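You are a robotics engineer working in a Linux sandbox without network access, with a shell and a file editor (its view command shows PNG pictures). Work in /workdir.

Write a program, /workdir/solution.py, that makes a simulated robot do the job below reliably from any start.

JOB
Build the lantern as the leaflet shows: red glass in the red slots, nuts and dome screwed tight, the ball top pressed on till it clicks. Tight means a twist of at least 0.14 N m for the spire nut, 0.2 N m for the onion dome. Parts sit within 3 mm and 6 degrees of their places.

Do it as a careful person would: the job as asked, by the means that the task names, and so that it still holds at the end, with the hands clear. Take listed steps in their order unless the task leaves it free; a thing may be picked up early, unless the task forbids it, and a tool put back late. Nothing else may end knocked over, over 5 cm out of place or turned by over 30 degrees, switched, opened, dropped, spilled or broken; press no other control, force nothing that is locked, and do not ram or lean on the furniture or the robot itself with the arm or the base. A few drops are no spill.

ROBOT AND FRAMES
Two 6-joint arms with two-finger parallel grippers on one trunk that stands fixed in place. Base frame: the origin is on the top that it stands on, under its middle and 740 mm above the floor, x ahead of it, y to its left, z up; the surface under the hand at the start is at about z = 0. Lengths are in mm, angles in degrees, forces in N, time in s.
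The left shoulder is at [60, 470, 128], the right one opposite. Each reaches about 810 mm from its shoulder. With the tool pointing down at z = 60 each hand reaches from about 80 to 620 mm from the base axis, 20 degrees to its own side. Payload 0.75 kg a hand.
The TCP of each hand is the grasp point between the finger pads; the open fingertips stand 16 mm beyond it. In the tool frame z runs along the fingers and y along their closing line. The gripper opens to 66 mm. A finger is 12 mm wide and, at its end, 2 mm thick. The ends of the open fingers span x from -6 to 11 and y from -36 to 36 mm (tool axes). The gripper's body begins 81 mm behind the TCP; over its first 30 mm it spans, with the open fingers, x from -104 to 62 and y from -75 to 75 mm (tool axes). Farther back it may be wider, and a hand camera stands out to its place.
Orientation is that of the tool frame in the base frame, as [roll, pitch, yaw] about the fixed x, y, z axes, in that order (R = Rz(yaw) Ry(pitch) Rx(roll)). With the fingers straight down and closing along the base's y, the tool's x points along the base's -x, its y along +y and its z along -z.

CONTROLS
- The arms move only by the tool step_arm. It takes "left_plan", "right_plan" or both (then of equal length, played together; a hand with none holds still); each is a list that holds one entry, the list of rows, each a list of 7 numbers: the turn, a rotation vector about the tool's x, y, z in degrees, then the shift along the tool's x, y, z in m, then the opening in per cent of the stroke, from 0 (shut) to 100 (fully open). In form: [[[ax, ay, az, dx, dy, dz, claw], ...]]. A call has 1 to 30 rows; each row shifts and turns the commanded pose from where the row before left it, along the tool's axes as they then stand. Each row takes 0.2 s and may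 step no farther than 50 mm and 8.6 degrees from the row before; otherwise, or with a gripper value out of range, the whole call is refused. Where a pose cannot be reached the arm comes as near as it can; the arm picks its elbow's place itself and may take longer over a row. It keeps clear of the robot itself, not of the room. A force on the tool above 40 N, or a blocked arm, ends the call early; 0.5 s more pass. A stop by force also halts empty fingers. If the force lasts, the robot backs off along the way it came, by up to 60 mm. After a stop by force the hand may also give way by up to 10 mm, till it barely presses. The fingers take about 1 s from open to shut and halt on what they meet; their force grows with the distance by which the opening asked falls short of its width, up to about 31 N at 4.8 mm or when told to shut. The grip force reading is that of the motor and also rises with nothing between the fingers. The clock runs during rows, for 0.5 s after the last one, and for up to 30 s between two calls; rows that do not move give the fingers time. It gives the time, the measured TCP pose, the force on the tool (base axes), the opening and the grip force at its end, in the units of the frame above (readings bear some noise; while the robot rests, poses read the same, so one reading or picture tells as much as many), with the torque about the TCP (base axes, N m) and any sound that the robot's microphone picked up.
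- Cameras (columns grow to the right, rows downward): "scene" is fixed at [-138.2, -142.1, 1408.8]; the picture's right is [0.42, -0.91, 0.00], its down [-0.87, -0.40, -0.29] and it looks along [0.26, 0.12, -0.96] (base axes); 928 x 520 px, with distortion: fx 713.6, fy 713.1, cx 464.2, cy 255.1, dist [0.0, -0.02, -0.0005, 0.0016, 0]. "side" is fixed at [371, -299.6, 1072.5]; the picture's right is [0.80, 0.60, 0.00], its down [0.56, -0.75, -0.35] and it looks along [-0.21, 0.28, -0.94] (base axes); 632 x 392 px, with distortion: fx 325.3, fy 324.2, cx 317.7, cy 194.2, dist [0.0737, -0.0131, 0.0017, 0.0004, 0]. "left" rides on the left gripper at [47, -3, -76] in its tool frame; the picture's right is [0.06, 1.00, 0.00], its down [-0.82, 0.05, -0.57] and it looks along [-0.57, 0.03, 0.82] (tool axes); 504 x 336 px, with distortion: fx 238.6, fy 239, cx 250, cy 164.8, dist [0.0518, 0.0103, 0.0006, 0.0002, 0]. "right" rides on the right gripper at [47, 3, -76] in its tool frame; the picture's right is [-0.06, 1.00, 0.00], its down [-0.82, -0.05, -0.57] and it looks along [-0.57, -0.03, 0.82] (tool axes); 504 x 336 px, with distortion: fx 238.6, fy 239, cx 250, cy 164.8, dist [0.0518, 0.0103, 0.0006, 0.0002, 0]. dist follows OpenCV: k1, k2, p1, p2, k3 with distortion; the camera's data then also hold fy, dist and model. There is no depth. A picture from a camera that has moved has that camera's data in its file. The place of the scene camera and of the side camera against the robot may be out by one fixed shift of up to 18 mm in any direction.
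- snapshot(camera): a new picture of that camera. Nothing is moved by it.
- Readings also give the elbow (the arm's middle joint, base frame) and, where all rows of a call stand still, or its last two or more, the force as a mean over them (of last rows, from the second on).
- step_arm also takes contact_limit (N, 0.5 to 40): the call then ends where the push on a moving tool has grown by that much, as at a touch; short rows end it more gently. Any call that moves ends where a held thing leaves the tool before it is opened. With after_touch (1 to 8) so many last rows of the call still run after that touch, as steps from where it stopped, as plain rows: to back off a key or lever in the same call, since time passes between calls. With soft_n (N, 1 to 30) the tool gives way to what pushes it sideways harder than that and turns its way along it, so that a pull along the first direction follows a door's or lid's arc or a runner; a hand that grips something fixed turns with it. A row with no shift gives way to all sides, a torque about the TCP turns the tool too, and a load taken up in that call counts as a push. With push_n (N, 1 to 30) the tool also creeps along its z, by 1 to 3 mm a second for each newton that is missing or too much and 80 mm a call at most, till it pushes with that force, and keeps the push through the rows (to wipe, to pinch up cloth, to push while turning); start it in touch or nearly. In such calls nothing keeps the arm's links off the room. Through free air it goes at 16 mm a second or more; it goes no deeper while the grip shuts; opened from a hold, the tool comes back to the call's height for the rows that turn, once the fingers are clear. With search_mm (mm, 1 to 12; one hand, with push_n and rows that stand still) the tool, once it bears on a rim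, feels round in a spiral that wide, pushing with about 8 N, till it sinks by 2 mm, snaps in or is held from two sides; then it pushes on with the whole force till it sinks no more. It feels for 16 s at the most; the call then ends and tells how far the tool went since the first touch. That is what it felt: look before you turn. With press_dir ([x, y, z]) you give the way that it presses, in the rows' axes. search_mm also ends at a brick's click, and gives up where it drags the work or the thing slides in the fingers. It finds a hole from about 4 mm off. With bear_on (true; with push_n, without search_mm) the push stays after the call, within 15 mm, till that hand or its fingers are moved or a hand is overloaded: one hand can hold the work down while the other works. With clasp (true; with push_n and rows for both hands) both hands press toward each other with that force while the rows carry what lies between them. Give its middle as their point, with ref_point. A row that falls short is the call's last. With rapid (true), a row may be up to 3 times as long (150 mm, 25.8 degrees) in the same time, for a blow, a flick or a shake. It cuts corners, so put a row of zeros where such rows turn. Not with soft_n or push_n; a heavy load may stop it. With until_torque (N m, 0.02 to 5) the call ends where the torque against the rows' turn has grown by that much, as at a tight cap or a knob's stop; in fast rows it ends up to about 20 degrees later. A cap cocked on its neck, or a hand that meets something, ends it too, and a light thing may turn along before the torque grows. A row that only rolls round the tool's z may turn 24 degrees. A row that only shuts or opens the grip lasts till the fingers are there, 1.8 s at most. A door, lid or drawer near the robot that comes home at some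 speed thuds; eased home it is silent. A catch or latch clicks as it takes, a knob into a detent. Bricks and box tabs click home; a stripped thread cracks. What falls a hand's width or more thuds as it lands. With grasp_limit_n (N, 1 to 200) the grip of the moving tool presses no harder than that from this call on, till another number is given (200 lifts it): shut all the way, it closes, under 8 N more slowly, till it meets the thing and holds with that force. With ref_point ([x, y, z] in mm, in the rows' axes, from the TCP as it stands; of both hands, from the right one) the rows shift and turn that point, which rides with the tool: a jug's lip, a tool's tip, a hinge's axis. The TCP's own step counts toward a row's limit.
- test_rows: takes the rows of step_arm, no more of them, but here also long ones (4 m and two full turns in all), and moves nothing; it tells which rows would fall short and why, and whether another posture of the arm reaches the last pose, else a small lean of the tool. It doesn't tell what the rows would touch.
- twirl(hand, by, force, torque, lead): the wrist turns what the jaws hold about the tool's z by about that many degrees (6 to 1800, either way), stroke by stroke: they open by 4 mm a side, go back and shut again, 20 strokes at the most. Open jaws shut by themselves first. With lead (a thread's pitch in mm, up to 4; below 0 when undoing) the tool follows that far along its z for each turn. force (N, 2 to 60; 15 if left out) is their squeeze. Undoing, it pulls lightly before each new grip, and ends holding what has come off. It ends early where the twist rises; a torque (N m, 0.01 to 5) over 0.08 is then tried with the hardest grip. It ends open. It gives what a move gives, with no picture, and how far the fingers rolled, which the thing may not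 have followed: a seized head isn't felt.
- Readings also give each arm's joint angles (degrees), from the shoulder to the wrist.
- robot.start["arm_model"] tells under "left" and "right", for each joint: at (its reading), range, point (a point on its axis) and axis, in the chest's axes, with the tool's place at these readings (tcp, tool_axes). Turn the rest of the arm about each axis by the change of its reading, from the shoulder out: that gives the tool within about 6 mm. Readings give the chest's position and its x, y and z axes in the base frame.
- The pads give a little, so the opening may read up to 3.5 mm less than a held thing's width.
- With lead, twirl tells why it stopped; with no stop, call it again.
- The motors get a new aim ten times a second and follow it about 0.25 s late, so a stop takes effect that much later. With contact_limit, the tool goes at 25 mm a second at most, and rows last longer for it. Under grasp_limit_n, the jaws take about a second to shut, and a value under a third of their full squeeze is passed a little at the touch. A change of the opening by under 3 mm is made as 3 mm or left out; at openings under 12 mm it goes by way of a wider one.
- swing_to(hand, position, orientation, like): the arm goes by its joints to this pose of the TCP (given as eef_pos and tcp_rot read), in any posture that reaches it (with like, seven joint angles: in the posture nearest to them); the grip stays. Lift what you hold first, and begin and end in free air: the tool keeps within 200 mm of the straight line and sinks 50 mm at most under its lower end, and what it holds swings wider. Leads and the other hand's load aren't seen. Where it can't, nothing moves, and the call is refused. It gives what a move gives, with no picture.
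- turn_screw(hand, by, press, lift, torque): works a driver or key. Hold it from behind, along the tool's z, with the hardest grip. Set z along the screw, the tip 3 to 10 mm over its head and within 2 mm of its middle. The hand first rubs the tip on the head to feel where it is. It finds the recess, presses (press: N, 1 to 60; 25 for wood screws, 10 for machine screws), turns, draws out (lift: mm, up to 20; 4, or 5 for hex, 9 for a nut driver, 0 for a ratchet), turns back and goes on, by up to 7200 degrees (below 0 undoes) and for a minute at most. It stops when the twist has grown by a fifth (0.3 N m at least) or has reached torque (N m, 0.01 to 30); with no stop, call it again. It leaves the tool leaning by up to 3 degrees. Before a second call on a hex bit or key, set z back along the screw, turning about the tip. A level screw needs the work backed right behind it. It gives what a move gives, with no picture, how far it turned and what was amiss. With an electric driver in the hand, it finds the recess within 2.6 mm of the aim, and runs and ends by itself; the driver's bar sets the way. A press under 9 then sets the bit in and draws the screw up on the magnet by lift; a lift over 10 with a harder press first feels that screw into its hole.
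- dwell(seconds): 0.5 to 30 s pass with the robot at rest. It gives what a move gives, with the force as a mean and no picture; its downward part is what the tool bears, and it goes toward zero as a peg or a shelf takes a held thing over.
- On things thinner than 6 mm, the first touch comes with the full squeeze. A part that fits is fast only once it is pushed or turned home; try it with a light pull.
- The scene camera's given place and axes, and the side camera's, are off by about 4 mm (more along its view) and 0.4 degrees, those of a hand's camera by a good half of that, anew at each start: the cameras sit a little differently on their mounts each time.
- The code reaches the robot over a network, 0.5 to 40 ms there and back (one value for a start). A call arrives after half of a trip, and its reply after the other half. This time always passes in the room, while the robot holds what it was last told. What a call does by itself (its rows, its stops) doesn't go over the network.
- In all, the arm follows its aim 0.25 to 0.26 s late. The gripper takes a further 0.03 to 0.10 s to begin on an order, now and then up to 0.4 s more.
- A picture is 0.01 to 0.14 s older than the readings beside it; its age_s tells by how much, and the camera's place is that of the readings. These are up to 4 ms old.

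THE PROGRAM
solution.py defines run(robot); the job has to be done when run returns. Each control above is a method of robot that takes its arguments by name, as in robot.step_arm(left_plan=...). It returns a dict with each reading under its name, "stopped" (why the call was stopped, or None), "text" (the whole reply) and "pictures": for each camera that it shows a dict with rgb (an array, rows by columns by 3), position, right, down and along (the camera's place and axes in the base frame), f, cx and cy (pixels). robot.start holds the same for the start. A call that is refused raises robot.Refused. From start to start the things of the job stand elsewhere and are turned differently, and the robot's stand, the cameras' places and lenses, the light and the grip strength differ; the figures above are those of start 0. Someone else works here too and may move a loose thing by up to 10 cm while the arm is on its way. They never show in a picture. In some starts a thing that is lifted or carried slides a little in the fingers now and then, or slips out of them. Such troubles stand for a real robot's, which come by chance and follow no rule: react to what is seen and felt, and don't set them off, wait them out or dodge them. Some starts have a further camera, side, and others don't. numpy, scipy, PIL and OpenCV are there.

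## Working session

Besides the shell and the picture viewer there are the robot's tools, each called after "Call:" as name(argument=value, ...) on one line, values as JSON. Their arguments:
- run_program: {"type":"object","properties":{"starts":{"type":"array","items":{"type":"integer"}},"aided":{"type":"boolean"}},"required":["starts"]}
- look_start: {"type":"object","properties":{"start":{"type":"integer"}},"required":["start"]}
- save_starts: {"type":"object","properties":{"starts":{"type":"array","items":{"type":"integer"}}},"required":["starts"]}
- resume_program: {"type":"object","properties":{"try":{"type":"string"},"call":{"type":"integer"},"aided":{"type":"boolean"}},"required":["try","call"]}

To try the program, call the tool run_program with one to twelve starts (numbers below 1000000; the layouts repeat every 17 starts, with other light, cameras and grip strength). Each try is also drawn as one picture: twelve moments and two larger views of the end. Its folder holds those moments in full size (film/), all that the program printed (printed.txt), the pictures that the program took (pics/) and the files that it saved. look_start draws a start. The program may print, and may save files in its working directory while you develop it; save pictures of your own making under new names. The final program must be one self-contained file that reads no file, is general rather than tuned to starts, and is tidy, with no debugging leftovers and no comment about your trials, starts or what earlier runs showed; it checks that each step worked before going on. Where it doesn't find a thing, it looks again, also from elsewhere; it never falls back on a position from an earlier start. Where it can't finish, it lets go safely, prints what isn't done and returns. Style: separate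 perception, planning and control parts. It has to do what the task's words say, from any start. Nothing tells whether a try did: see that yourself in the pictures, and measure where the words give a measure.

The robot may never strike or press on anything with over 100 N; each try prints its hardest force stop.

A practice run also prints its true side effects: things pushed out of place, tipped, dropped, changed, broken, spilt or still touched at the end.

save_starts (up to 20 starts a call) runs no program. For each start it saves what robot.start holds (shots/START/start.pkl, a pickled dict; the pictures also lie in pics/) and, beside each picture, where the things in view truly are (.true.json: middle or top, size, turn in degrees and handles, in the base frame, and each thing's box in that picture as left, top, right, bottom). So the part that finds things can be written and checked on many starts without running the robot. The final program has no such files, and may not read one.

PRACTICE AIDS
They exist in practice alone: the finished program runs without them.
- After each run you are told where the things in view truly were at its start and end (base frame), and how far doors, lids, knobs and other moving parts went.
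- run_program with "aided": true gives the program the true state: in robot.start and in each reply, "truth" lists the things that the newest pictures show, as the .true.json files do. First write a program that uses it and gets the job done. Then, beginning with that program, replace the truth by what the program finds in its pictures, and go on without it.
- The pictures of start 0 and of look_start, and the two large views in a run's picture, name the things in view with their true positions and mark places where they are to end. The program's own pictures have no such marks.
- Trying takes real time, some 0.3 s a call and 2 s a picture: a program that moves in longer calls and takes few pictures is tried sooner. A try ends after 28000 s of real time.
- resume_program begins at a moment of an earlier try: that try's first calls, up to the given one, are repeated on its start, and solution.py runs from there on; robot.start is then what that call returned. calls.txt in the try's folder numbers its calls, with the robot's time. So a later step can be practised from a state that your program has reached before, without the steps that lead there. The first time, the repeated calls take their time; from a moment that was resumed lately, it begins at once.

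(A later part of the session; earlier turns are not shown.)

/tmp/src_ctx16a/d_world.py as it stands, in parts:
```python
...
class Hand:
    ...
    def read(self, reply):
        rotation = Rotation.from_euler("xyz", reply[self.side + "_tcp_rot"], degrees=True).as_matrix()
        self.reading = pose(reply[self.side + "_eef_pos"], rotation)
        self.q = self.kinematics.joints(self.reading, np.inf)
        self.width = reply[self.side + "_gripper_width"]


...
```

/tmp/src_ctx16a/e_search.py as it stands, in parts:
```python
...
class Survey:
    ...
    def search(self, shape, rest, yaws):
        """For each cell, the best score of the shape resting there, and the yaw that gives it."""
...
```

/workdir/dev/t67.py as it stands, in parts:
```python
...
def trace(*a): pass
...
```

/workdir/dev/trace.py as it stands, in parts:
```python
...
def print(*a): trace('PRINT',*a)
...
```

```bash
cd /workdir; cat src/h_lookout.py src/j_fastening.py
```

```text
# ======================================================================================
# Skills: looking
# ======================================================================================

SCAN = [(70, 370, 270, 15, 0), (68, 320, 300, -10, 0), (62, 255, 265, -20, 0), (10, 220, 265, -15, 0),
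        (12, 330, 300, -8, 0), (12, 370, 270, 20, 0), (42, 380, 270, 10, 0), (60, 365, 255, 10, 150)]
LEAST_MATCH, LEAST_LIKENESS = 0.26, 1.08


def seat_play(kind):
    """By how much a part may be off its place while it sits there; a panel can lean in its slot."""
    return (1, 0.5, 1.5, 2.5, 0.5, 0.2) if kind is PANEL else (1, 1, 1.5, 0.7, 0.7, 0.5)


def strays(part):
    """Covariances for a panel that may have gone down beside its slot and turned there; none for other parts."""
    return [np.diag([2, 6, 0.5, 3, 1, yaw]) ** 2 for yaw in (2, 12) if part.kind is PANEL]


def is_astray(world, part, place):
    """Whether a part is a panel whose foot stands beside its slot."""
    return part.kind is PANEL and abs((inverse(place.pose(world)) @ world.pose(part))[1, 3]) > 2.7


class Lookout:
    """Finds things with the hand cameras and keeps the world up to date."""

    def __init__(self, robot):
        self.world = World(robot.start)
        self.arms = [Arm(robot, self.world, side) for side in ("left", "right")]
        for arm in self.arms:
            arm.resync()

    def park(self, arm):
        if np.abs(arm.hand.q - PARKED).max() > 12:
            arm.travel(arm.kinematics.forward(PARKED), still=0)

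    def use(self, arm):
        """Gets the other arm out of this one's way, unless that holds something."""
        for other in self.arms:
            if other is not arm and not self.world.children(other.hand):
                self.park(other)
        return arm

    def observe(self, view, thing, *spreads, mover=None):
        """Fits a thing to a view and tells how well it matches, or 0; where it does, the world is updated.

        The spreads are covariances of moves that it, or the mover that it stands on, may have made; the likelier ones first.
        """
        best, merit, moved = None, -np.inf, None
        lever = adjoint(self.world.relative(mover or thing, thing))
        for spread in spreads or [np.zeros((6, 6))]:
            fit = self.world.fit(view, thing, lever @ spread @ lever.T)
            if fit and fit.cost < 30 and fit.match - 0.004 * fit.cost > merit + 0.05 + 2 / fit.count:
                best, merit, moved = fit, fit.match - 0.004 * fit.cost, spread
        trace_fit(self.world, view, thing, best, [s is moved for s in spreads])
        if best is None or best.match < LEAST_MATCH:
            return 0.0
        self.world.loosen(mover or thing, moved)
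        self.world.absorb(view, thing, best)
        return best.match

    @staticmethod
    def go(arm, T):
        """Brings an empty hand to a pose; tells whether it got there."""
        try:
            arm.travel(T, FULL_OPENING)
        except Failure as failure:
            print(f"Trouble: {failure}.")
            return False
        return True

    def look_from(self, arm, T):
        """A list with the view from a tool pose, or an empty one where the arm doesn't get there."""
        return [arm.view()] if T is not None and self.go(arm, T) else []

    def scan(self, swing=0.0):
        """Pictures of the whole table from high above."""
        views = []
        for arm in self.arms:
            if self.world.children(arm.hand):
                continue
            self.use(arm)
            foot, inward = arm.kinematics.shoulder * (1, 1, 0), -np.sign(arm.kinematics.shoulder[1])
            for direction, radius, height, tilt, roll in SCAN:
                direction, roll = inward * (direction + swing), inward * (roll + swing)
                views += self.look_from(arm, pose(foot + polar(radius, direction, height)) @ pointing(direction, tilt, roll))
        return views

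    def eyes(self, views):
        return [self.world.pose(view.hand.camera, view)[:3, 3] for view in views]

    def close_views(self, point, distance, slants, without=(), radius=12.0):
        """Pictures from several sides of what is within a radius of a point."""
        views = []
        nearest = sorted(self.arms, key=lambda a: np.linalg.norm(a.kinematics.shoulder - point) + 80 * self.is_parked(a))
        arm = self.use(next(a for a in nearest if not self.world.children(a.hand)))
        space = Space(self.world, arm.hand, FULL_OPENING)
        for slant in slants:
            options = (viewpoint(space, point, distance * k, slant, self.eyes(views), without, radius=radius)
                       for k in (1, 1.3, 1.7, 2.2))
            views += self.look_from(arm, next((T for T in options if T is not None), None))
        return views

    def post_watcher(self, holder, point, sweep, unlike):
        """Brings the other arm to where it sees a point under the holder from the side; returns it, or None."""
        arm = next(arm for arm in self.arms if arm is not holder)
        space = Space(self.world, arm.hand, FULL_OPENING, sweep=sweep)
        for distance in (175, 215, 270, 340):
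            T = viewpoint(space, point, distance, 52, unlike, self.world.children(holder.hand))
            if T is not None and self.go(arm, T):
                return arm
        return None

    @staticmethod
    def is_parked(arm):
        return np.abs(arm.hand.q - PARKED).max() < 12

    def find_base(self, base, views):
        """Finds the base in single views, as the arms' errors are not known yet."""
        candidates = [(score, view, T) for view in views
                      for score, T in Survey(self.world, [view], TABLE_AREA, 5).candidates(BASE, BASE.shape, 2)]
        rough, fits = np.diag([5, 5, 8, 2, 2, 3]) ** 2, []
        for score, view, T in sorted(candidates, key=lambda c: -c[0])[:12]:
            self.world.put(base, None, T, np.zeros(6))
            fit = locate(view.picture, BASE.shape, self.world.relative(base, view.hand.camera, view), rough,
                         self.world.in_view(view, [base]))
            trace("base candidate", score, T[:2, 3], fit and fit.match, fit and fit.count)
            if fit and fit.match > LEAST_MATCH:
                fits.append((fit.match * min(fit.count, 500) ** 0.3, view, T, fit))
        base.lost = True
        if fits:
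            _, view, T, fit = max(fits, key=lambda f: f[0])
            self.world.put(base, None, T, level_spread(T, 25, 5, lean=0.05))
            self.world.absorb(view, base, fit)
        return not base.lost

    def find_surroundings(self, leaflet, views):
        """Notes the leaflet and the walls, which the arms have to keep clear of."""
        leaflet.lost = True
        score, T = Survey(self.world, views, TABLE_AREA, 5).candidates(LEAFLET, LEAFLET.shape)[0]
        trace("leaflet", score, T[:2, 3], heading(T[:, 0]))
        if score > 0.3:
            self.world.put(leaflet, None, T, np.zeros(6))

    def calibrate(self, arm, base):
        """Learns a hand's errors from pictures of the base at many angles."""
        self.use(arm)
        views, way = [], 1 if arm.hand.q[5] < 0 else -1
        for roll, distance, slant in ((0, 260, 15), (-55, 220, 35), (-110, 230, 10), (-160, 220, 30),
                                      (-30, 200, 45), (50, 230, 5), (110, 210, 40), (160, 230, 15)):
            centre = carry(self.world.pose(base), (0, 0, 45))
            space = Space(self.world, arm.hand, FULL_OPENING)
            T = viewpoint(space, centre, distance, slant, self.eyes(views), [base], way * roll)
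            views += [view for view in self.look_from(arm, T) if self.observe(view, base)]
        return views

    def find_first(self, base, leaflet):
        """Finds the base and calibrates both hands on it; returns the views from above and those of the base."""
        for swing in (0, 8, -8):
            base.lost = True
            views = self.scan(swing)
            if self.find_base(base, views):
                self.find_surroundings(leaflet, views)
                close = [self.calibrate(arm, base) for arm in self.arms[::-1]]
                if min(map(len, close)) >= 4:
                    close = sum(close, [])
                    self.resolve_sixth_turn(base, close[::3])
                    self.find_surroundings(leaflet, views + close)
                    return views, close
        raise DeadEnd("can't make out the base")

    def resolve_sixth_turn(self, thing, views):
        gain = sixth_turn_gain(self.world, views, thing)
        trace("sixth turn gain", thing.kind.name, gain)
        if gain > 0:
            T = self.world.pose(thing) @ turn(2, 60)
            self.world.put(thing, None, T, level_spread(T, 2, 1, lean=0.05))
            for view in views:
                self.observe(view, thing)

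    def settle_on(self, thing, T, views):
        """Puts a found thing into the world and fits it to the views that show it best; without a match it stays lost."""
        big, shape = is_big(thing.kind.shape), self.world.assembly(thing)
        known = thing.rest[:2, 3].any() and self.world.children(thing)
        if known:
            change = heading(T[:, 0]) - heading(thing.rest[:, 0])
            T = T @ turn(2, wrap(change, 60 if thing.kind is BASE else 180) - change)
        self.world.put(thing, None, T, level_spread(T, 4 if big else 2, 2 if big else 10))
        shown = [view for view in views if overlap(self.world, view, shape, T, [thing, *self.world.children(thing)])]
        shown.sort(key=lambda view: np.linalg.norm(self.world.relative(thing, view.hand.camera, view)[:3, 3]))
        seen = [view for view in shown[:4] if self.observe(view, thing)]
        thing.lost = not seen
        if seen and thing.kind.period == 120 and not known:
            self.resolve_sixth_turn(thing, seen)

    def discover_big(self, things, views, area):
        """Finds lost big things, the plainest first, so that no two are taken for one."""
        things = list(things)
        while things:
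            survey = Survey(self.world, views, area, 4)
            score, T, thing = max(((*survey.candidates(t.kind, t.kind.shape)[0], t) for t in things), key=lambda c: c[0])
            trace("big", thing.kind.name, score, T[:2, 3])
            if score > 0.55:
                self.settle_on(thing, T, views)
            things.remove(thing)

    def identify(self, point, things, views):
        """Which of some lost small things the views show near a point, if any; it is put into the world.

        Kinds that aren't lost compete at a handicap. Where two guesses are nearly as good, more views decide.
        """
        kinds = {**dict.fromkeys((SOCKET, CANDLE, NUT, DOME, BALL), 0.1), **{thing.kind: 0.0 for thing in things}}
        guesses = guesses_near(self.world, views, point, kinds)
        if len(guesses) > 1 and LEAST_LIKENESS < guesses[0][0] < guesses[1][0] + 0.12:
            views = views + self.close_views(point, 165, (52, 52, 5), radius=25)
            guesses = guesses_near(self.world, views, point, kinds)
        score, T, kind = guesses[0] if guesses else (0, None, None)
        thing = next((thing for thing in things if thing.kind is kind), None)
        if not thing or score < LEAST_LIKENESS:
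            return None
        self.world.put(thing, None, T, level_spread(T, 1, 4))
        for view in views:
            self.observe(view, thing)
        return thing

    def discover_small(self, things, views, area):
        """Looks closely at the patches that may be lost small things; returns those at which none was found."""
        patches, empty = [patch for patch in Survey(self.world, views, area, 2.5).patches() if patch[0] > 0.25], []
        trace("patches", [(round(float(s), 2), *p[:2].round()) for s, p in patches])
        while patches and any(thing.lost for thing in things):
            here = min(self.arms, key=self.is_parked).tool[:3, 3]
            patches.sort(key=lambda patch: np.linalg.norm(patch[1] - here) if patch[0] > 0.8 else 2000 / patch[0])
            _, point = patches.pop(0)
            close = self.close_views(point, 165, (20, 42))
            if not close or not self.identify(point, [thing for thing in things if thing.lost], close):
                empty.append(point)
        return empty

    def discover_long(self, thing, views, area):
        """Looks closely at what may be a lost long part, however it lies or leans."""
        world, kind, last_seen = self.world, thing.kind, thing.rest
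        nearby = on_the_table(world, last_seen[:2, 3] + [(-110,), (110,)])
        guesses = Hunt(world, views, kind, nearby).candidates()[:1] + Hunt(world, views, kind, area).candidates()[:2]
        for score, T in guesses:
            trace("hunt", kind.name, score, carry(T, kind.shape.centre), T[:3, 2])
            if score < 0.04 * np.prod(np.sort(kind.shape.high - kind.shape.low)[1:]):
                continue
            middle = carry(T, kind.shape.centre)
            close = self.close_views(middle, 200, (5, 35, 35), radius=45)
            for score, T in Hunt(world, close, kind, (middle[:2] - 70, middle[:2] + 70)).candidates()[:1]:
                world.put(thing, None, T, (1.5, 1.5, 1.5, 2, 2, 3 * (kind is PANEL)))
                match = np.median([self.observe(view, thing) for view in close[::-1]])
                shares = [overlap(world, view, kind.shape, world.pose(thing), [thing]) for view in close]
                trace_hunt(world, thing, score, match, shares)
                if match > 0.37 and min((share for share in shares if share is not None), default=1) > 0.45:
                    flat = laid_flat(kind, world.pose(thing))
                    if flat is not None:
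                        world.put(thing, None, flat, level_spread(flat, 1, 1))
                    return
                world.lose(thing)
                thing.rest = last_seen

    def lost(self):
        return [thing for thing in self.world.things if thing.lost and thing.kind is not LEAFLET]

    def review(self, views):
        """Checks the things on the table in new views; one that isn't where they should show it is lost."""
        for thing in self.world.present():
            if thing.parent is not None or thing.kind is LEAFLET:
                continue
            T = self.world.pose(thing)
            if is_big(thing.kind.shape):
                moves = [level_spread(T, shift, yaw, 0, 0) for shift, yaw in ((0.3, 0.2), (5, 3))]
                shown = itertools.islice((view for view in views if self.world.shows(view, thing)), 4)
                signs = [self.observe(view, thing, *moves) > 0 for view in shown]
            else:
                shares = [overlap(self.world, view, thing.kind.shape, T, [thing]) for view in views]
                signs = [share > 0.3 for share in shares if share is not None]
            trace("review", thing.kind.name, signs)
            if len(signs) > 1 and not any(signs) and thing.kind is not BASE:
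                self.world.lose(thing)

    def discover(self, views, area=TABLE_AREA):
        """Finds what it can of the lost things in some views; returns spots that are worth another look."""
        area = on_the_table(self.world, area)
        self.review(views)
        self.discover_big([thing for thing in self.lost() if is_big(thing.kind.shape)], views, area)
        for thing in self.lost():
            if thing.kind.is_long:
                self.discover_long(thing, views, area)
        small = [thing for thing in self.lost() if not is_big(thing.kind.shape) and not thing.kind.is_long]
        return self.discover_small(small, views, area) if small else []

    def look_round(self, point):
        views = self.close_views(point * (1, 1, 0), 300, (10, 25, 25), radius=70)
        self.discover(views, (point[:2] - 300, point[:2] + 300))

    def find(self, places=()):
        """Finds all lost things: round the places where they were last seen, else anywhere on the table."""
        last_seen, others = list(places), []
        for swing in (8, -8, 0):
            for point in (last_seen + others)[:3]:
                if self.lost():
                    self.look_round(point)
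            if not self.lost():
                return
            others = self.discover(self.scan(swing))
        if self.lost():
            raise DeadEnd("can't find: " + ", ".join(thing.kind.name for thing in self.lost()))

    def views_of(self, shape, T, without=()):
        return self.close_views(carry(T, shape.centre), 150 + shape.radius, (20, 35), without, min(shape.radius, 40))

    def confirm(self, thing, views=None):
        """Whether pictures from nearby, these or new ones, show a thing where it is believed to be."""
        T = self.world.pose(thing)
        views = self.views_of(thing.kind.shape, T, [thing, *self.world.children(thing)]) if views is None else views
        for view in views if strays(thing) else ():
            self.observe(view, thing, np.zeros((6, 6)), *strays(thing))
        return np.mean([self.observe(view, thing, level_spread(T, 1, 1)) for view in views] or 0) > 0.45

# ======================================================================================
# Skills: fastening
# ======================================================================================

STROKE = 165.0


class Thread:
    """How a part is screwed on.

    stride: the turn between two checks of the twist near the seat. step: the turn between them when tightening.
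    tight: the twist reading, in N m, that counts as tight, with a margin. plenty: the one at which tightening ends.
    aside: how far off the tool's axis the part is taken for tightening, as it creeps along the pads.
    """

    def __init__(self, stride, step, tight, plenty, aside):
        self.stride, self.step, self.tight, self.plenty, self.aside = stride, step, tight, plenty, aside


THREADS = {NUT: Thread(46, 8, 0.16, 0.24, 2.8), DOME: Thread(18, 4, 0.23, 0.33, 2.0)}


class Fastener:
    """Screws and presses parts home that sit at the start of their threads or pegs."""

    def __init__(self, handler):
        self.handler, self.lookout, self.world = handler, handler.lookout, handler.world

    def measure(self, arm, part):
        """The height of a part over its seat."""
        view = arm.view()
        self.handler.observe_host(view, part.parent, [part])
        if not self.lookout.observe(view, part, np.diag([0.1, 0.1, 1.0, 0.1, 0.1, 0]) ** 2):
            raise Missing(part, "on the lantern")
        return (self.world.pose(part) - part.place.pose(self.world))[2, 3]

    def over(self, arm, part):
        """The upright tool pose that grips a part with the wrist turned as it is."""
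        x, y, z = self.world.pose(part)[:3, 3]
        return planar(x, y, heading(-arm.tool[:, 0]), z) @ part.grip.pose()

    def regrip(self, arm, part, roll, aside=0.3):
        """Lets go, turns the wrist back and takes the part anew, with its axis this far off the tool's."""
        arm.release(part.grip)
        arm.roll(roll)
        height = self.measure(arm, part)
        arm.settle(self.over(arm, part) @ pose((-aside, 0, 0)), np.array([0, 0, 10.0]), [0.5], (1.0, 2.0, 3.0))
        arm.grip(0)
        self.handler.check_width(arm, part)
        trace("regrip", height, self.world.relative(part, arm.hand)[:3, 3])
        return height

    def run_down(self, arm, stride):
        """One stroke; tells whether it ended at a rising twist."""
        twists = []
        for angle in np.arange(STROKE, arm.hand.q[5] + 5, -stride)[::-1]:
            arm.roll(angle)
            twists.append(arm.twist)
            if arm.twist > 0.12:
                break
        trace("run", np.array(twists), arm.hand.width)
        return max(twists, default=0) > 0.12

    def tighten(self, arm, thread):
        """Turns on in small steps, till the twist is plenty or the pads slip; tells the twist that was reached."""
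        twists, axis = [], pose((thread.aside, 0, 0))
        arm.relax()
        arm.play(arm.led([arm.goal]))
        while len(twists) * thread.step < 64 and sum(twist > thread.plenty for twist in twists) < 2:
            arm.play([arm.command @ axis @ turn(2, thread.step) @ inverse(axis)])
            twists.append(arm.twist)
        trace("tighten", np.array(twists), arm.hand.width)
        return max(np.mean(twists[k:k + 3]) for k in range(max(len(twists) - 2, 1)))

    def screw(self, arm, part):
        """Screws a part down and tightens it; where the twist has little to spare, it does so up to three times."""
        thread, twists = THREADS[part.kind], []
        self.run_down(arm, thread.stride)
        for _ in range(16):
            height = self.regrip(arm, part, -STROKE)
            if self.run_down(arm, 165 if part.kind is NUT and height > 1.5 else thread.stride):
                self.regrip(arm, part, -30.0, thread.aside)
                twists.append(self.tighten(arm, thread))
                if max(twists) > thread.tight * (1.25 if len(twists) < 3 else 1):
                    return
                if len(twists) == 5:
                    break
        raise Failure(f"the {part.kind.name} doesn't get tight")

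    @staticmethod
    def push_till_click(arm, forces):
        for force in [*forces, None]:
            if "snap" in arm.sounds or "click" in arm.sounds:
                return True
            if force:
                arm.push(force)
                trace("push", force, arm.sounds, arm.hand.width)
        return False

    def on_top(self, arm, ball):
        """The tool pose with the fingertips on the ball's top; it leans about the ball's middle as far as the reach needs."""
        space, middle = Space(self.world, arm.hand, 0), carry(self.world.pose(ball), (0, 0, ball.grip.height))
        across = np.cross(unit((arm.kinematics.shoulder - middle) * (1, 1, 0)), DOWN)
        poses = [pose(middle) @ from_twist(np.r_[0, 0, 0, lean * across]) @ pose(-middle) @ lifted(self.over(arm, ball), 17.5)
                 for lean in range(0, 36, 5)]
        return next((T for T in poses if space.joints(lifted(T, 22)) is not None), poses[-1])

    def press(self, arm, ball):
        """Presses the ball till it clicks: held at first, then with the fingertips on its top."""
        if self.handler.holds(arm, ball.grip):
            if self.push_till_click(arm, (13, 16)):
                return
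            self.handler.let_go(arm, ball)
        self.measure(arm, ball)
        arm.grip(12.5)
        arm.settle(self.on_top(arm, ball), np.array([0, 0, FINGERTIP]), (18, 10.5, 4.5, 0), (0.8, 2.0, 3.0))
        clicked = self.push_till_click(arm, (16, 20, 25))
        arm.rise(10)
        if not clicked:
            raise Failure(f"the {ball.kind.name} doesn't click")

    def fasten(self, arm, part, move):
        self.lookout.use(arm)
        if not self.handler.holds(arm, part.grip):
            arm.travel(lifted(self.world.pose(part) @ move.hold, HOVER), part.grip.opening)
            if part.kind is not BALL:
                self.regrip(arm, part, arm.hand.q[5])
        (self.press if part.kind is BALL else self.screw)(arm, part)
        self.handler.let_go(arm, part)
```

```bash
cd /workdir; cat src/i_handling.py
```

```text
# ======================================================================================
# Skills: handling
# ======================================================================================

class Missing(Failure):
    """A thing is not where it was believed to be."""

    def __init__(self, thing, where):
        super().__init__(f"the {thing.kind.name} is not {where}")
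        self.thing = thing


class Handler:
    """Takes parts and fits them, checking each stage."""

    def __init__(self, lookout):
        self.lookout, self.world = lookout, lookout.world
        self.watcher, self.watched_from, self.stuck = None, [], []

    def arm_of(self, hand):
        return next(arm for arm in self.lookout.arms if arm.hand is hand)

    def observe_host(self, view, host, without=()):
        """Measures the rack or the lantern that a part stands on or is to go on; tells how well it matches."""
        root = root_of(host)
        if root is None:
            return 0.0
        moves = [level_spread(self.world.pose(root), shift, yaw, 0, 0) for shift, yaw in ((0.15, 0.08), (3, 3))]
        tops = [t for t in self.world.present(without) if t.kind in (ROOF, DOME) and root in lineage(t)]
        for top in tops:
            self.world.loosen(top, (0.1, 0.1, 0, 0, 0, 0.05))
        match = max(self.lookout.observe(view, thing, *moves, mover=root) for thing in [root, *tops])
        if root.kind is BASE and match < 0.35 and any(self.world.shows(view, t) for t in [root, *tops]):
            raise Missing(root, "where it was")
        return match

    def observe_loose(self, view, part):
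        """Measures a part that is about to be taken; tells how well its host matches."""
        match, T = self.observe_host(view, part.parent), self.world.pose(part)
        spreads = [level_spread(T, 0.7, 0.1 if isinstance(part.parent, Thing) else 1.0, 0.1, 0.3)]
        if not isinstance(part.parent, Thing):
            spreads.append(level_spread(T, 5, 5, 3, 3) if part.parent else level_spread(T, 5, 12, 0.1, 0.3))
        if not self.lookout.observe(view, part, *spreads):
            raise Missing(part, "where it was")
        return match

    @staticmethod
    def grip_spread(part, sigmas):
        """The covariance of a held part that may shift and turn about the grip, with sigmas in the tool's axes.

        The pads leave a flat part less freedom than a round one, and the roof can turn between them.
        """
        freedom = {PANEL: (1, 1, 1, 0.3, 0.6, 1), ROOF: (1, 1, 1, 1, 1, 6)}.get(part.kind, 1)
        about = adjoint(pose((0, 0, part.grip.height), part.rest[:3, :3].T))
        return about @ np.diag(np.square(np.multiply(sigmas, freedom))) @ about.T

    def attach(self, part, hand):
        """Notes a part as held: the fingers have centred it and lined it up."""
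        T = self.world.relative(part, hand)
        grip_point, z, y = carry(T, (0, 0, part.grip.height)), unit(T[:3, 2] * (1, 0, 1)), np.array([0, 1.0, 0])
        lined_up = pose(grip_point * (1, 0, 1), np.array([np.cross(y, z), y, z]).T)
        yaw = heading(T[:3, 0] @ lined_up[:3, :3])
        T = lined_up @ planar(0, 0, yaw - wrap(yaw, 90) * (part.kind is PANEL), -part.grip.height)
        self.world.put(part, hand, T, np.zeros(6))
        self.world.loosen(part, self.grip_spread(part, (0.7, 0.3, 0.7, 0.5, 1.0, 0.3)))

    @staticmethod
    def holds(arm, grip):
        return arm.opening == 0 and max(grip.width - 4, 0.3) < arm.hand.width < grip.width + min(3, 0.25 * grip.width)

    def check_width(self, arm, part):
        if not self.holds(arm, part.grip):
            raise Missing(part, f"in the {arm.side} hand")

    def take(self, arm, part, move):
        """Takes a part from where it rests, or from the other hand."""
        way = part.place.way(self.world) if part.place else [-35 * DOWN]
        pad = carry(inverse(move.hold), (0, 0, move.grip.height))
        arm.sounds = ""
        arm.hand.failed_grasps.append(self.world.pose(part) @ move.hold)
        arm.travel(lifted(self.world.pose(part) @ move.hold, HOVER), move.grip.opening)
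        self.observe_loose(arm.view(), part)
        arm.settle(self.world.pose(part) @ move.hold, pad, (18, 8))
        host_match = self.observe_loose(arm.view(), part)
        if not arm.settle(self.world.pose(part) @ move.hold, pad, (4, 0.5), (1.0, 1.2, 2.0)):
            raise Failure(f"the {arm.side} hand doesn't get down to the {part.kind.name}")
        for depth in (1, 2, 3) if carry(self.world.pose(part), (0, 0, move.grip.height))[2] < 4 else ():
            if arm.support < 10:
                arm.lower(lifted(self.world.pose(part) @ move.hold, -depth), pad)
        arm.grip(0)
        trace("gripped", part.kind.name, arm.hand.width, arm.reply[arm.side + "_grip_force"], arm.reply[arm.side + "_force"])
        if not self.holds(arm, move.grip):
            raise Missing(part, f"between the {arm.side} fingers")
        arm.hand.failed_grasps.pop()
        giver, source, old_grip, part.grip = part.parent, part.place, part.grip, move.grip
        self.attach(part, arm.hand)
        if isinstance(giver, Hand):
            self.withdraw(self.arm_of(giver), old_grip)
            self.lookout.use(arm)
        else:
            arm.shift(way)
        trace("lifted", arm.hand.width, self.world.pose(part)[:3, 3])
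        self.check_width(arm, part)
        if isinstance(giver, Thing) and giver.kind in (COLUMN_RACK, PANEL_RACK):
            self.check_rack_stays(arm, part, source, host_match)

    def check_rack_stays(self, arm, part, source, match):
        """Puts a part back if its rack, which matched this well, has come up with it."""
        view, rack = arm.view(), source.host
        fit = self.world.fit(view, rack, level_spread(self.world.pose(rack), 2, 1.5, 0, 0))
        trace("rack after lift", match, fit and fit.match, fit and fit.count)
        if fit and fit.count > 80 and fit.match < 0.6 * match and self.stuck.count(part) < 3:
            self.stuck.append(part)
            arm.shift([(source.pose(self.world) - self.world.pose(part))[:3, 3]], 30)
            self.world.put(part, rack, source.rest, seat_play(part.kind))
            part.place = source
            raise Failure(f"the {rack.kind.name} has come up with the {part.kind.name}")

    def drag(self, arm, part, move):
        """Drags a fallen part along under the fingertips, and looks where it has got to."""
        arm.travel(lifted(self.world.pose(part) @ move.hold, HOVER), move.opening)
        self.observe_loose(arm.view(), part)
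        arm.settle(self.world.pose(part) @ move.hold, np.array([0, 0, FINGERTIP]), (18, 8, 4, 1.5))
        arm.push(4, move.shift)
        arm.rise(HOVER)
        self.world.put(part, None, move.seat, np.zeros(6))
        self.lookout.find([self.world.lose(part)])

    def offer(self, arm, part, move):
        """Holds a part upright in the air, for the other hand to take."""
        arm.travel(move.seat @ move.hold)
        self.check_width(arm, part)
        self.lookout.observe(arm.view(), part, *self.slides(part))
        trace("offered", self.world.pose(part)[:3, 3], self.world.pose(part)[:3, 2], arm.hand.q)
        part.place = move.place

    @staticmethod
    def withdraw(arm, grip):
        arm.release(grip)
        arm.shift([-HOVER * arm.tool[:3, 2]])

    def slides(self, part):
        """The covariances of a small and of a big slide of a held part; a column may also hang askew."""
        askew = [(2, 1, 2, 2, 3, 0.3)] if part.kind is COLUMN else []
        return [self.grip_spread(part, s) for s in [(0.4, 0.05, 0.7, 0.1, 1.2, 0.08), (2.5, 0.1, 4, 0.3, 6, 0.4), *askew]]

    def check_held(self, arm, part, host):
        """Measures how a part sits in the fingers, and the host that it is to go on."""
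        self.check_width(arm, part)
        slides = self.slides(part)[:None if host else 1]
        if self.watcher:
            view, afresh = self.watcher.view(), self.grip_spread(part, (0.4, 0.4, 0.4, 0.8, 0.8, 0))
            self.observe_host(view, host)
            if self.lookout.observe(view, part, *[slide + afresh for slide in slides]):
                slides = []
        view = arm.view()
        self.observe_host(view, host)
        self.lookout.observe(view, part, *slides)
        trace("held", arm.hand.width, self.world.x[part.index])

    def watch(self, arm, place):
        """Has the other arm watch a part's entry, from a new side and across the way that the part can swing."""
        point, swing = carry(place.pose(self.world), (0, 0, place.entry + 8)), unit(np.cross(arm.tool[:3, 1], DOWN))
        unlike = [point + swing - DOWN, point - swing - DOWN, *self.watched_from]
        self.watcher = self.lookout.post_watcher(arm, point, place.entry + 25, unlike)
        if self.watcher:
            self.watched_from.append(self.world.pose(self.watcher.hand.camera)[:3, 3])
        trace("watcher", self.watcher and self.watched_from[-1] - point, swing)

    def tool_for(self, arm, part, move, shift=(0, 0, 0)):
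        """The tool pose that puts a held part on its seat, and the part's foot in the tool frame."""
        held = self.world.relative(part, arm.hand)
        return pose(shift) @ self.world.pose(move.place.host) @ move.seat @ inverse(held), held[:3, 3]

    def height_over(self, part, move):
        return (self.world.pose(part) - self.world.pose(move.place.host) @ move.seat)[2, 3]

    def align(self, arm, part, move, shift=(0, 0, 0)):
        """Holds a part just over the height where it starts to enter its place."""
        entry = move.place.entry
        arm.settle(*self.tool_for(arm, part, move, shift), [entry + 12])
        self.check_held(arm, part, move.place.host)
        arm.settle(*self.tool_for(arm, part, move, shift), (entry + 8.5, entry + 5.5, entry + 3),
                   (0.6, 2.5, 0.4 if part.kind is ROOF else 1.5))

    def sink(self, arm, part, move, height, shift=(0, 0, 0), speed=20.0):
        """Commands a held part down to a height over its seat and tells which it has reached."""
        T, foot = self.tool_for(arm, part, move, shift)
        arm.lower(lifted(T, height), foot, speed)
        self.check_width(arm, part)
        trace("sink", height, "reached", self.height_over(part, move), arm.error(lifted(T, height), foot), arm.reply[arm.side + "_force"])
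        return self.height_over(part, move)

    def bring(self, arm, part, move):
        """Carries a held part to its place and stops over it."""
        way, space = move.place.way(self.world), Space(self.world, arm.hand, arm.hand.width)
        hovers = [self.tool_for(arm, part, move, way[-1] + depth * DOWN)[0] for depth in (0, 6, 12)]
        arm.travel(next((T for T in hovers if space.joints(T) is not None), hovers[0]), still=0)
        if len(way) > 1:
            arm.settle(*self.tool_for(arm, part, move, way[1]), (8, 4))
            self.check_held(arm, part, move.place.host)
            arm.settle(*self.tool_for(arm, part, move, way[1]), [2])

    def enter(self, arm, part, move, shift):
        """Lowers a held part onto its place; tells whether it went in rather than coming down on a rim."""
        entry, stop = move.place.entry, move.place.stop
        self.align(arm, part, move, shift)
        inside = max(entry - 4, 0.55 * entry + 0.45 * stop)
        height = self.sink(arm, part, move, entry - 6, shift)
        if inside < height < (entry - 1.5 if part.kind.is_long else np.inf):
            height = self.sink(arm, part, move, entry - 10, shift)
        return height < inside

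    def slide_home(self, arm, part, move):
        """Lowers a guided part to its stop, rocking it where it binds; tells whether it got there.

        Parts that fit loosely settle the last bit by their weight.
        """
        stop, loose = move.place.stop, part.kind in (SOCKET, CANDLE, COLUMN, PANEL)
        slack = 0.4 * min(move.place.entry, 40) if loose else 1.5
        heights = np.arange(move.place.entry - 26, 4, -18)
        for radius in (1.5, 3.0):
            heights = heights[heights < self.height_over(part, move)]
            T, _ = self.tool_for(arm, part, move)
            if not len(heights) or arm.settle(T, np.zeros(3), heights):
                self.sink(arm, part, move, stop - (2 if part.kind.is_long else 4))
            if self.height_over(part, move) < stop + slack:
                return True
            middle = arm.command
            arm.play([pose(polar(radius, 60 * k)) @ middle for k in range(7)] + [middle])
            trace("rocked", radius, self.height_over(part, move))
        self.check_held(arm, part, move.place.host)
        return self.height_over(part, move) < stop + slack + 1

    def insert(self, arm, part, move):
        """Puts a held part into its place and keeps hold of it; where it doesn't go in, it is lifted and aimed anew."""
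        place, self.watcher, self.watched_from = move.place, None, []
        self.bring(arm, part, move)
        if place.host is None:
            self.align(arm, part, move)
            self.sink(arm, part, move, -2)
            return
        foot_unseen = abs(self.world.relative(part, arm.hand)[0, 3]) > 36
        for k, radius in enumerate((0, 0, 1.2, 1.2, 0, 1.8, 1.8, 2.4, 2.4)):
            if k % 3 == 1 or (k == 0 and foot_unseen):
                self.watch(arm, place)
            across = (-1) ** k * place.pose(self.world)[:3, 1] if part.kind is PANEL else polar(1, 137.5 * k)
            if self.enter(arm, part, move, radius * across) and self.slide_home(arm, part, move):
                if part.kind is PANEL:
                    self.observe_host(arm.view(), place.host)
                    trace("across", (inverse(place.pose(self.world)) @ self.world.pose(part))[:3, 3])
                if not is_astray(self.world, part, place):
                    return
            arm.rise(place.entry + 14 - self.height_over(part, move))
        raise Failure(f"the {part.kind.name} doesn't go into its place")

    def note_placed(self, part, move):
        place, rest = move.place, move.place.rest
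        if is_upright(rest):
            rest = planar(*rest[:2, 3], heading(move.seat[:, 0]), rest[2, 3] + place.stop)
        self.world.put(part, place.host, rest, seat_play(part.kind) if place.host else level_spread(rest, 2.5, 8))
        part.place = place

    def let_go(self, arm, part):
        arm.release(part.grip)
        arm.rise(HOVER)

    def set_down(self, arm, part):
        """Rests a held part on a free spot of the table and lets go of it."""
        T = plan_set_down(self.world, part, arm.hand)
        arm.travel(lifted(T, HOVER))
        arm.settle(T, np.zeros(3), (18, 8, 3, 0))
        self.world.put(part, None, self.world.pose(part), (2, 2, 2, 2, 2, 2))
        self.let_go(arm, part)

    def check_placed(self, arm, part):
        """Looks at a part that has been let go; at a panel from aside, where it shows whether its foot is in the slot."""
        if part.place.aside.any():
            arm.shift([3.5 * self.world.pose(part.parent)[:3, :3] @ part.place.aside])
        view = arm.view()
        self.observe_host(view, part.parent, [part])
        match = self.lookout.observe(view, part, np.zeros((6, 6)), *strays(part))
        if not match or (part.kind is PANEL and (match < 0.5 or is_astray(self.world, part, part.place))):
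            raise Missing(part, "where it was put")
        if part.kind is BALL:
            self.lookout.find([self.world.lose(part)])
        trace("placed", part.kind.name, self.world.x[part.index])
```

```bash
cd /workdir; cat > dev/tw.py <<'E'
import sys,re,glob,numpy as np
for run in sys.argv[1:]:
  for d in sorted(glob.glob(f'/workdir/runs/{run}_start*')):
    t=open(d+'/trace.txt').read()
    out=[];cur=[];runs=[];gf=None
    for m in re.finditer(r'\] (tighten|run|DONE|gripped|push) ([^\n]*(?:\n [^\n]*)*)',t):
        k,v=m.groups()
        if k=='gripped' and v.split()[0] in('nut','dome'): gf=v.split()[2]
        if k in('tighten','run'):
            a=np.array([float(x) for x in re.search(r'\[([^\]]*)\]',v).group(1).split()])
            if k=='run': runs+=list(a[a<0.1])
            else: cur.append(max(np.mean(a[k:k+3]) for k in range(max(len(a)-2,1))))
        if k=='DONE' and cur:
            out.append(f"{v.split()[1][0]} {'/'.join('%.2f'%c for c in cur)} (idle {np.median(runs):.3f})"); cur=[];runs=[]
    print(d.split('/')[-1],gf,' | '.join(out),'snap' in t)
E
python3 dev/tw.py 039 042
```

```text
039_start80 31.00 n 0.20/0.24 (idle 0.030) | n 0.23 (idle 0.040) | n 0.26 (idle 0.040) | d 0.11/0.39 (idle 0.060) True
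039_start81 33.30 n 0.24 (idle 0.020) | n 0.23 (idle 0.030) | n 0.23 (idle 0.040) | d 0.38 (idle 0.060) True
039_start82 22.80 n 0.20 (idle 0.030) | n 0.20/0.18/0.21 (idle 0.050) | n 0.22 (idle 0.020) | d 0.36 (idle 0.060) True
039_start83 27.60  False
039_start84 32.60 n 0.26 (idle 0.040) | n 0.25 (idle 0.015) | n 0.25 (idle 0.030) | d 0.38 (idle 0.050) True
039_start85 32.60 n 0.24 (idle 0.030) | n 0.26 (idle 0.030) | n 0.24 (idle 0.040) | d 0.10/0.37 (idle 0.060) True
039_start86 32.90 n 0.28 (idle 0.030) | n 0.23 (idle 0.030) | n 0.22 (idle 0.030) | d 0.33 (idle 0.050) True
039_start87 33.20 n 0.31 (idle 0.030) | n 0.26 (idle 0.030) | n 0.24 (idle 0.020) | d 0.36 (idle 0.060) True
039_start88 20.40 n 0.20 (idle 0.040) | n 0.20 (idle 0.025) | n 0.19/0.23 (idle 0.020) | d 0.35 (idle 0.070) True
039_start89 33.00 n 0.23 (idle 0.030) | n 0.23 (idle 0.040) | n 0.28 (idle 0.040) | d 0.36 (idle 0.060) True
039_start90 31.50 n 0.21 (idle 0.025) | n 0.29 (idle 0.030) | n 0.20 (idle 0.030) | d 0.38 (idle 0.070) True
039_start91 32.60 n 0.26 (idle 0.020) | n 0.32 (idle 0.020) | n 0.27 (idle 0.040) | d 0.38 (idle 0.060) True
042_start100 31.80 n 0.23 (idle 0.040) | n 0.27 (idle 0.040) | n 0.21 (idle 0.020) | d 0.37 (idle 0.060) True
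042_start101 32.50 n 0.22 (idle 0.015) | n 0.26 (idle 0.020) | n 0.28 (idle 0.050) | d 0.38 (idle 0.050) True
042_start102 32.10 n 0.26 (idle 0.030) | n 0.27 (idle 0.030) | n 0.25 (idle 0.040) | d 0.37 (idle 0.070) True
042_start103 26.90 n 0.20/0.24 (idle 0.055) | n 0.20 (idle 0.030) | n 0.26 (idle 0.040) | d 0.11/0.35 (idle 0.070) True
042_start92 32.70 n 0.24 (idle 0.030) | n 0.27 (idle 0.040) | n 0.23 (idle 0.020) | d 0.37 (idle 0.060) True
042_start93 33.20 n 0.28 (idle 0.030) | n 0.28 (idle 0.030) | n 0.24 (idle 0.030) | d 0.11/0.43 (idle 0.060) True
042_start94 32.70 n 0.28 (idle 0.020) | n 0.29 (idle 0.050) | n 0.26 (idle 0.035) | d 0.34 (idle 0.060) True
042_start95 33.10 n 0.24 (idle 0.020) | n 0.26 (idle 0.030) | n 0.29 (idle 0.040) | d 0.10/0.41 (idle 0.040) True
042_start96 32.60 n 0.22 (idle 0.030) | n 0.25 (idle 0.020) | n 0.20 (idle 0.030) | d 0.38 (idle 0.060) True
042_start97 22.80 n 0.21 (idle 0.030) | n 0.22 (idle 0.040) | n 0.24 (idle 0.040) | d 0.42 (idle 0.080) True
042_start98 25.30 n 0.17/0.20 (idle 0.030) | n 0.18/0.18/0.18 (idle 0.020) | n 0.22 (idle 0.020) | d 0.40 (idle 0.050) True
042_start99 32.30 n 0.27 (idle 0.040) | n 0.24 (idle 0.035) | n 0.30 (idle 0.020) | d 0.10/0.39 (idle 0.060) True
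```

```bash
cd /workdir; awk 'length>128 {print FILENAME":"FNR": "$0}' src/*.py | grep -v "trace("; grep -n "#" solution.py | grep -v "# ====" | cut -c1-150; grep -n -i "start [0-9]\|trial\|earlier run\|tested\|measured" solution.py | cut -c1-160
```

```text
src/e_search.py:51:             self.layers[z] = total[..., 0] / np.maximum(total[..., 1], 1) * (1 - free / 2), np.where(total[..., 1] < 0.5, 0.6, free)
src/e_search.py:71:         scores = np.array([sum(w * response(self.layer(z)[0], section, yaw) for z, section, w in zip(heights, sections, weights) if w)
src/e_search.py:271:     """Which kinds, each with a handicap, the views may show near a point: triples of likeness, pose and kind, the best first."""
src/f_planner.py:47:         self.planes = np.vstack([np.c_[b.planes[:, :3], b.planes[:, 3] - b.planes[:, :3] @ at - margin] for b, at, margin in blocks])
src/f_planner.py:126:             ways = [([start, a, *via, b, goal], min(need1, need2) if not via and min(need1, need2) > max(spare - 6, 0) else spare)
src/f_planner.py:162:             options.append((effort(hand.q, q) / 2 + 2 * strain(q) + abs(angle_between(ray, DOWN) - slant) / 12 + 4 * similar, T))
src/f_planner.py:434:         free = np.minimum.accumulate((met <= met[0]) & np.all(on_the_table(world, paths[..., :2]) == paths[..., :2], axis=(1, 2)))
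src/z_job.py:51:             ([p for p in self.parts(PANEL) if p not in self.red_panels], [slots[k] for k in range(6) if k not in self.red_slots]),
src/z_job.py:63:                 self.stand_up([nut for nut in nuts if np.linalg.norm(self.world.relative(nut, self.base)[:2, 3]) < 150], rods[0])
19:# Geometry
258:# The kit and the gripper
393:# Perception: fitting shapes to pictures
595:# Perception: the estimate of the arms' errors and of where the things are
861:# Perception: searching the table, and telling colours and holes
1176:# Planning
1185:# To stand up what lies: the tilts of the tool, each with the lean from which the part rocks upright by itself.
1658:# Control
1876:# Skills: looking
2190:# Skills: handling
2469:# Skills: fastening
2596:# The job
704:        trial = copy.copy(self)
705:        trial.x, trial.P, trial.things = self.x.copy(), self.P.copy(), list(self.things)
706:        return trial
1116:    trial, scores = world.copy(), []
1117:    thing = trial.add(kind)
1118:    trial.put(thing, None, T, level_spread(T, 2, 10))
1120:        fit = trial.fit(view, thing)
1122:            trial.absorb(view, thing, fit)
1123:        share = overlap(trial, view, kind.shape, trial.pose(thing), [thing])
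1125:    return np.mean(scores or 0), trial.pose(thing)
```

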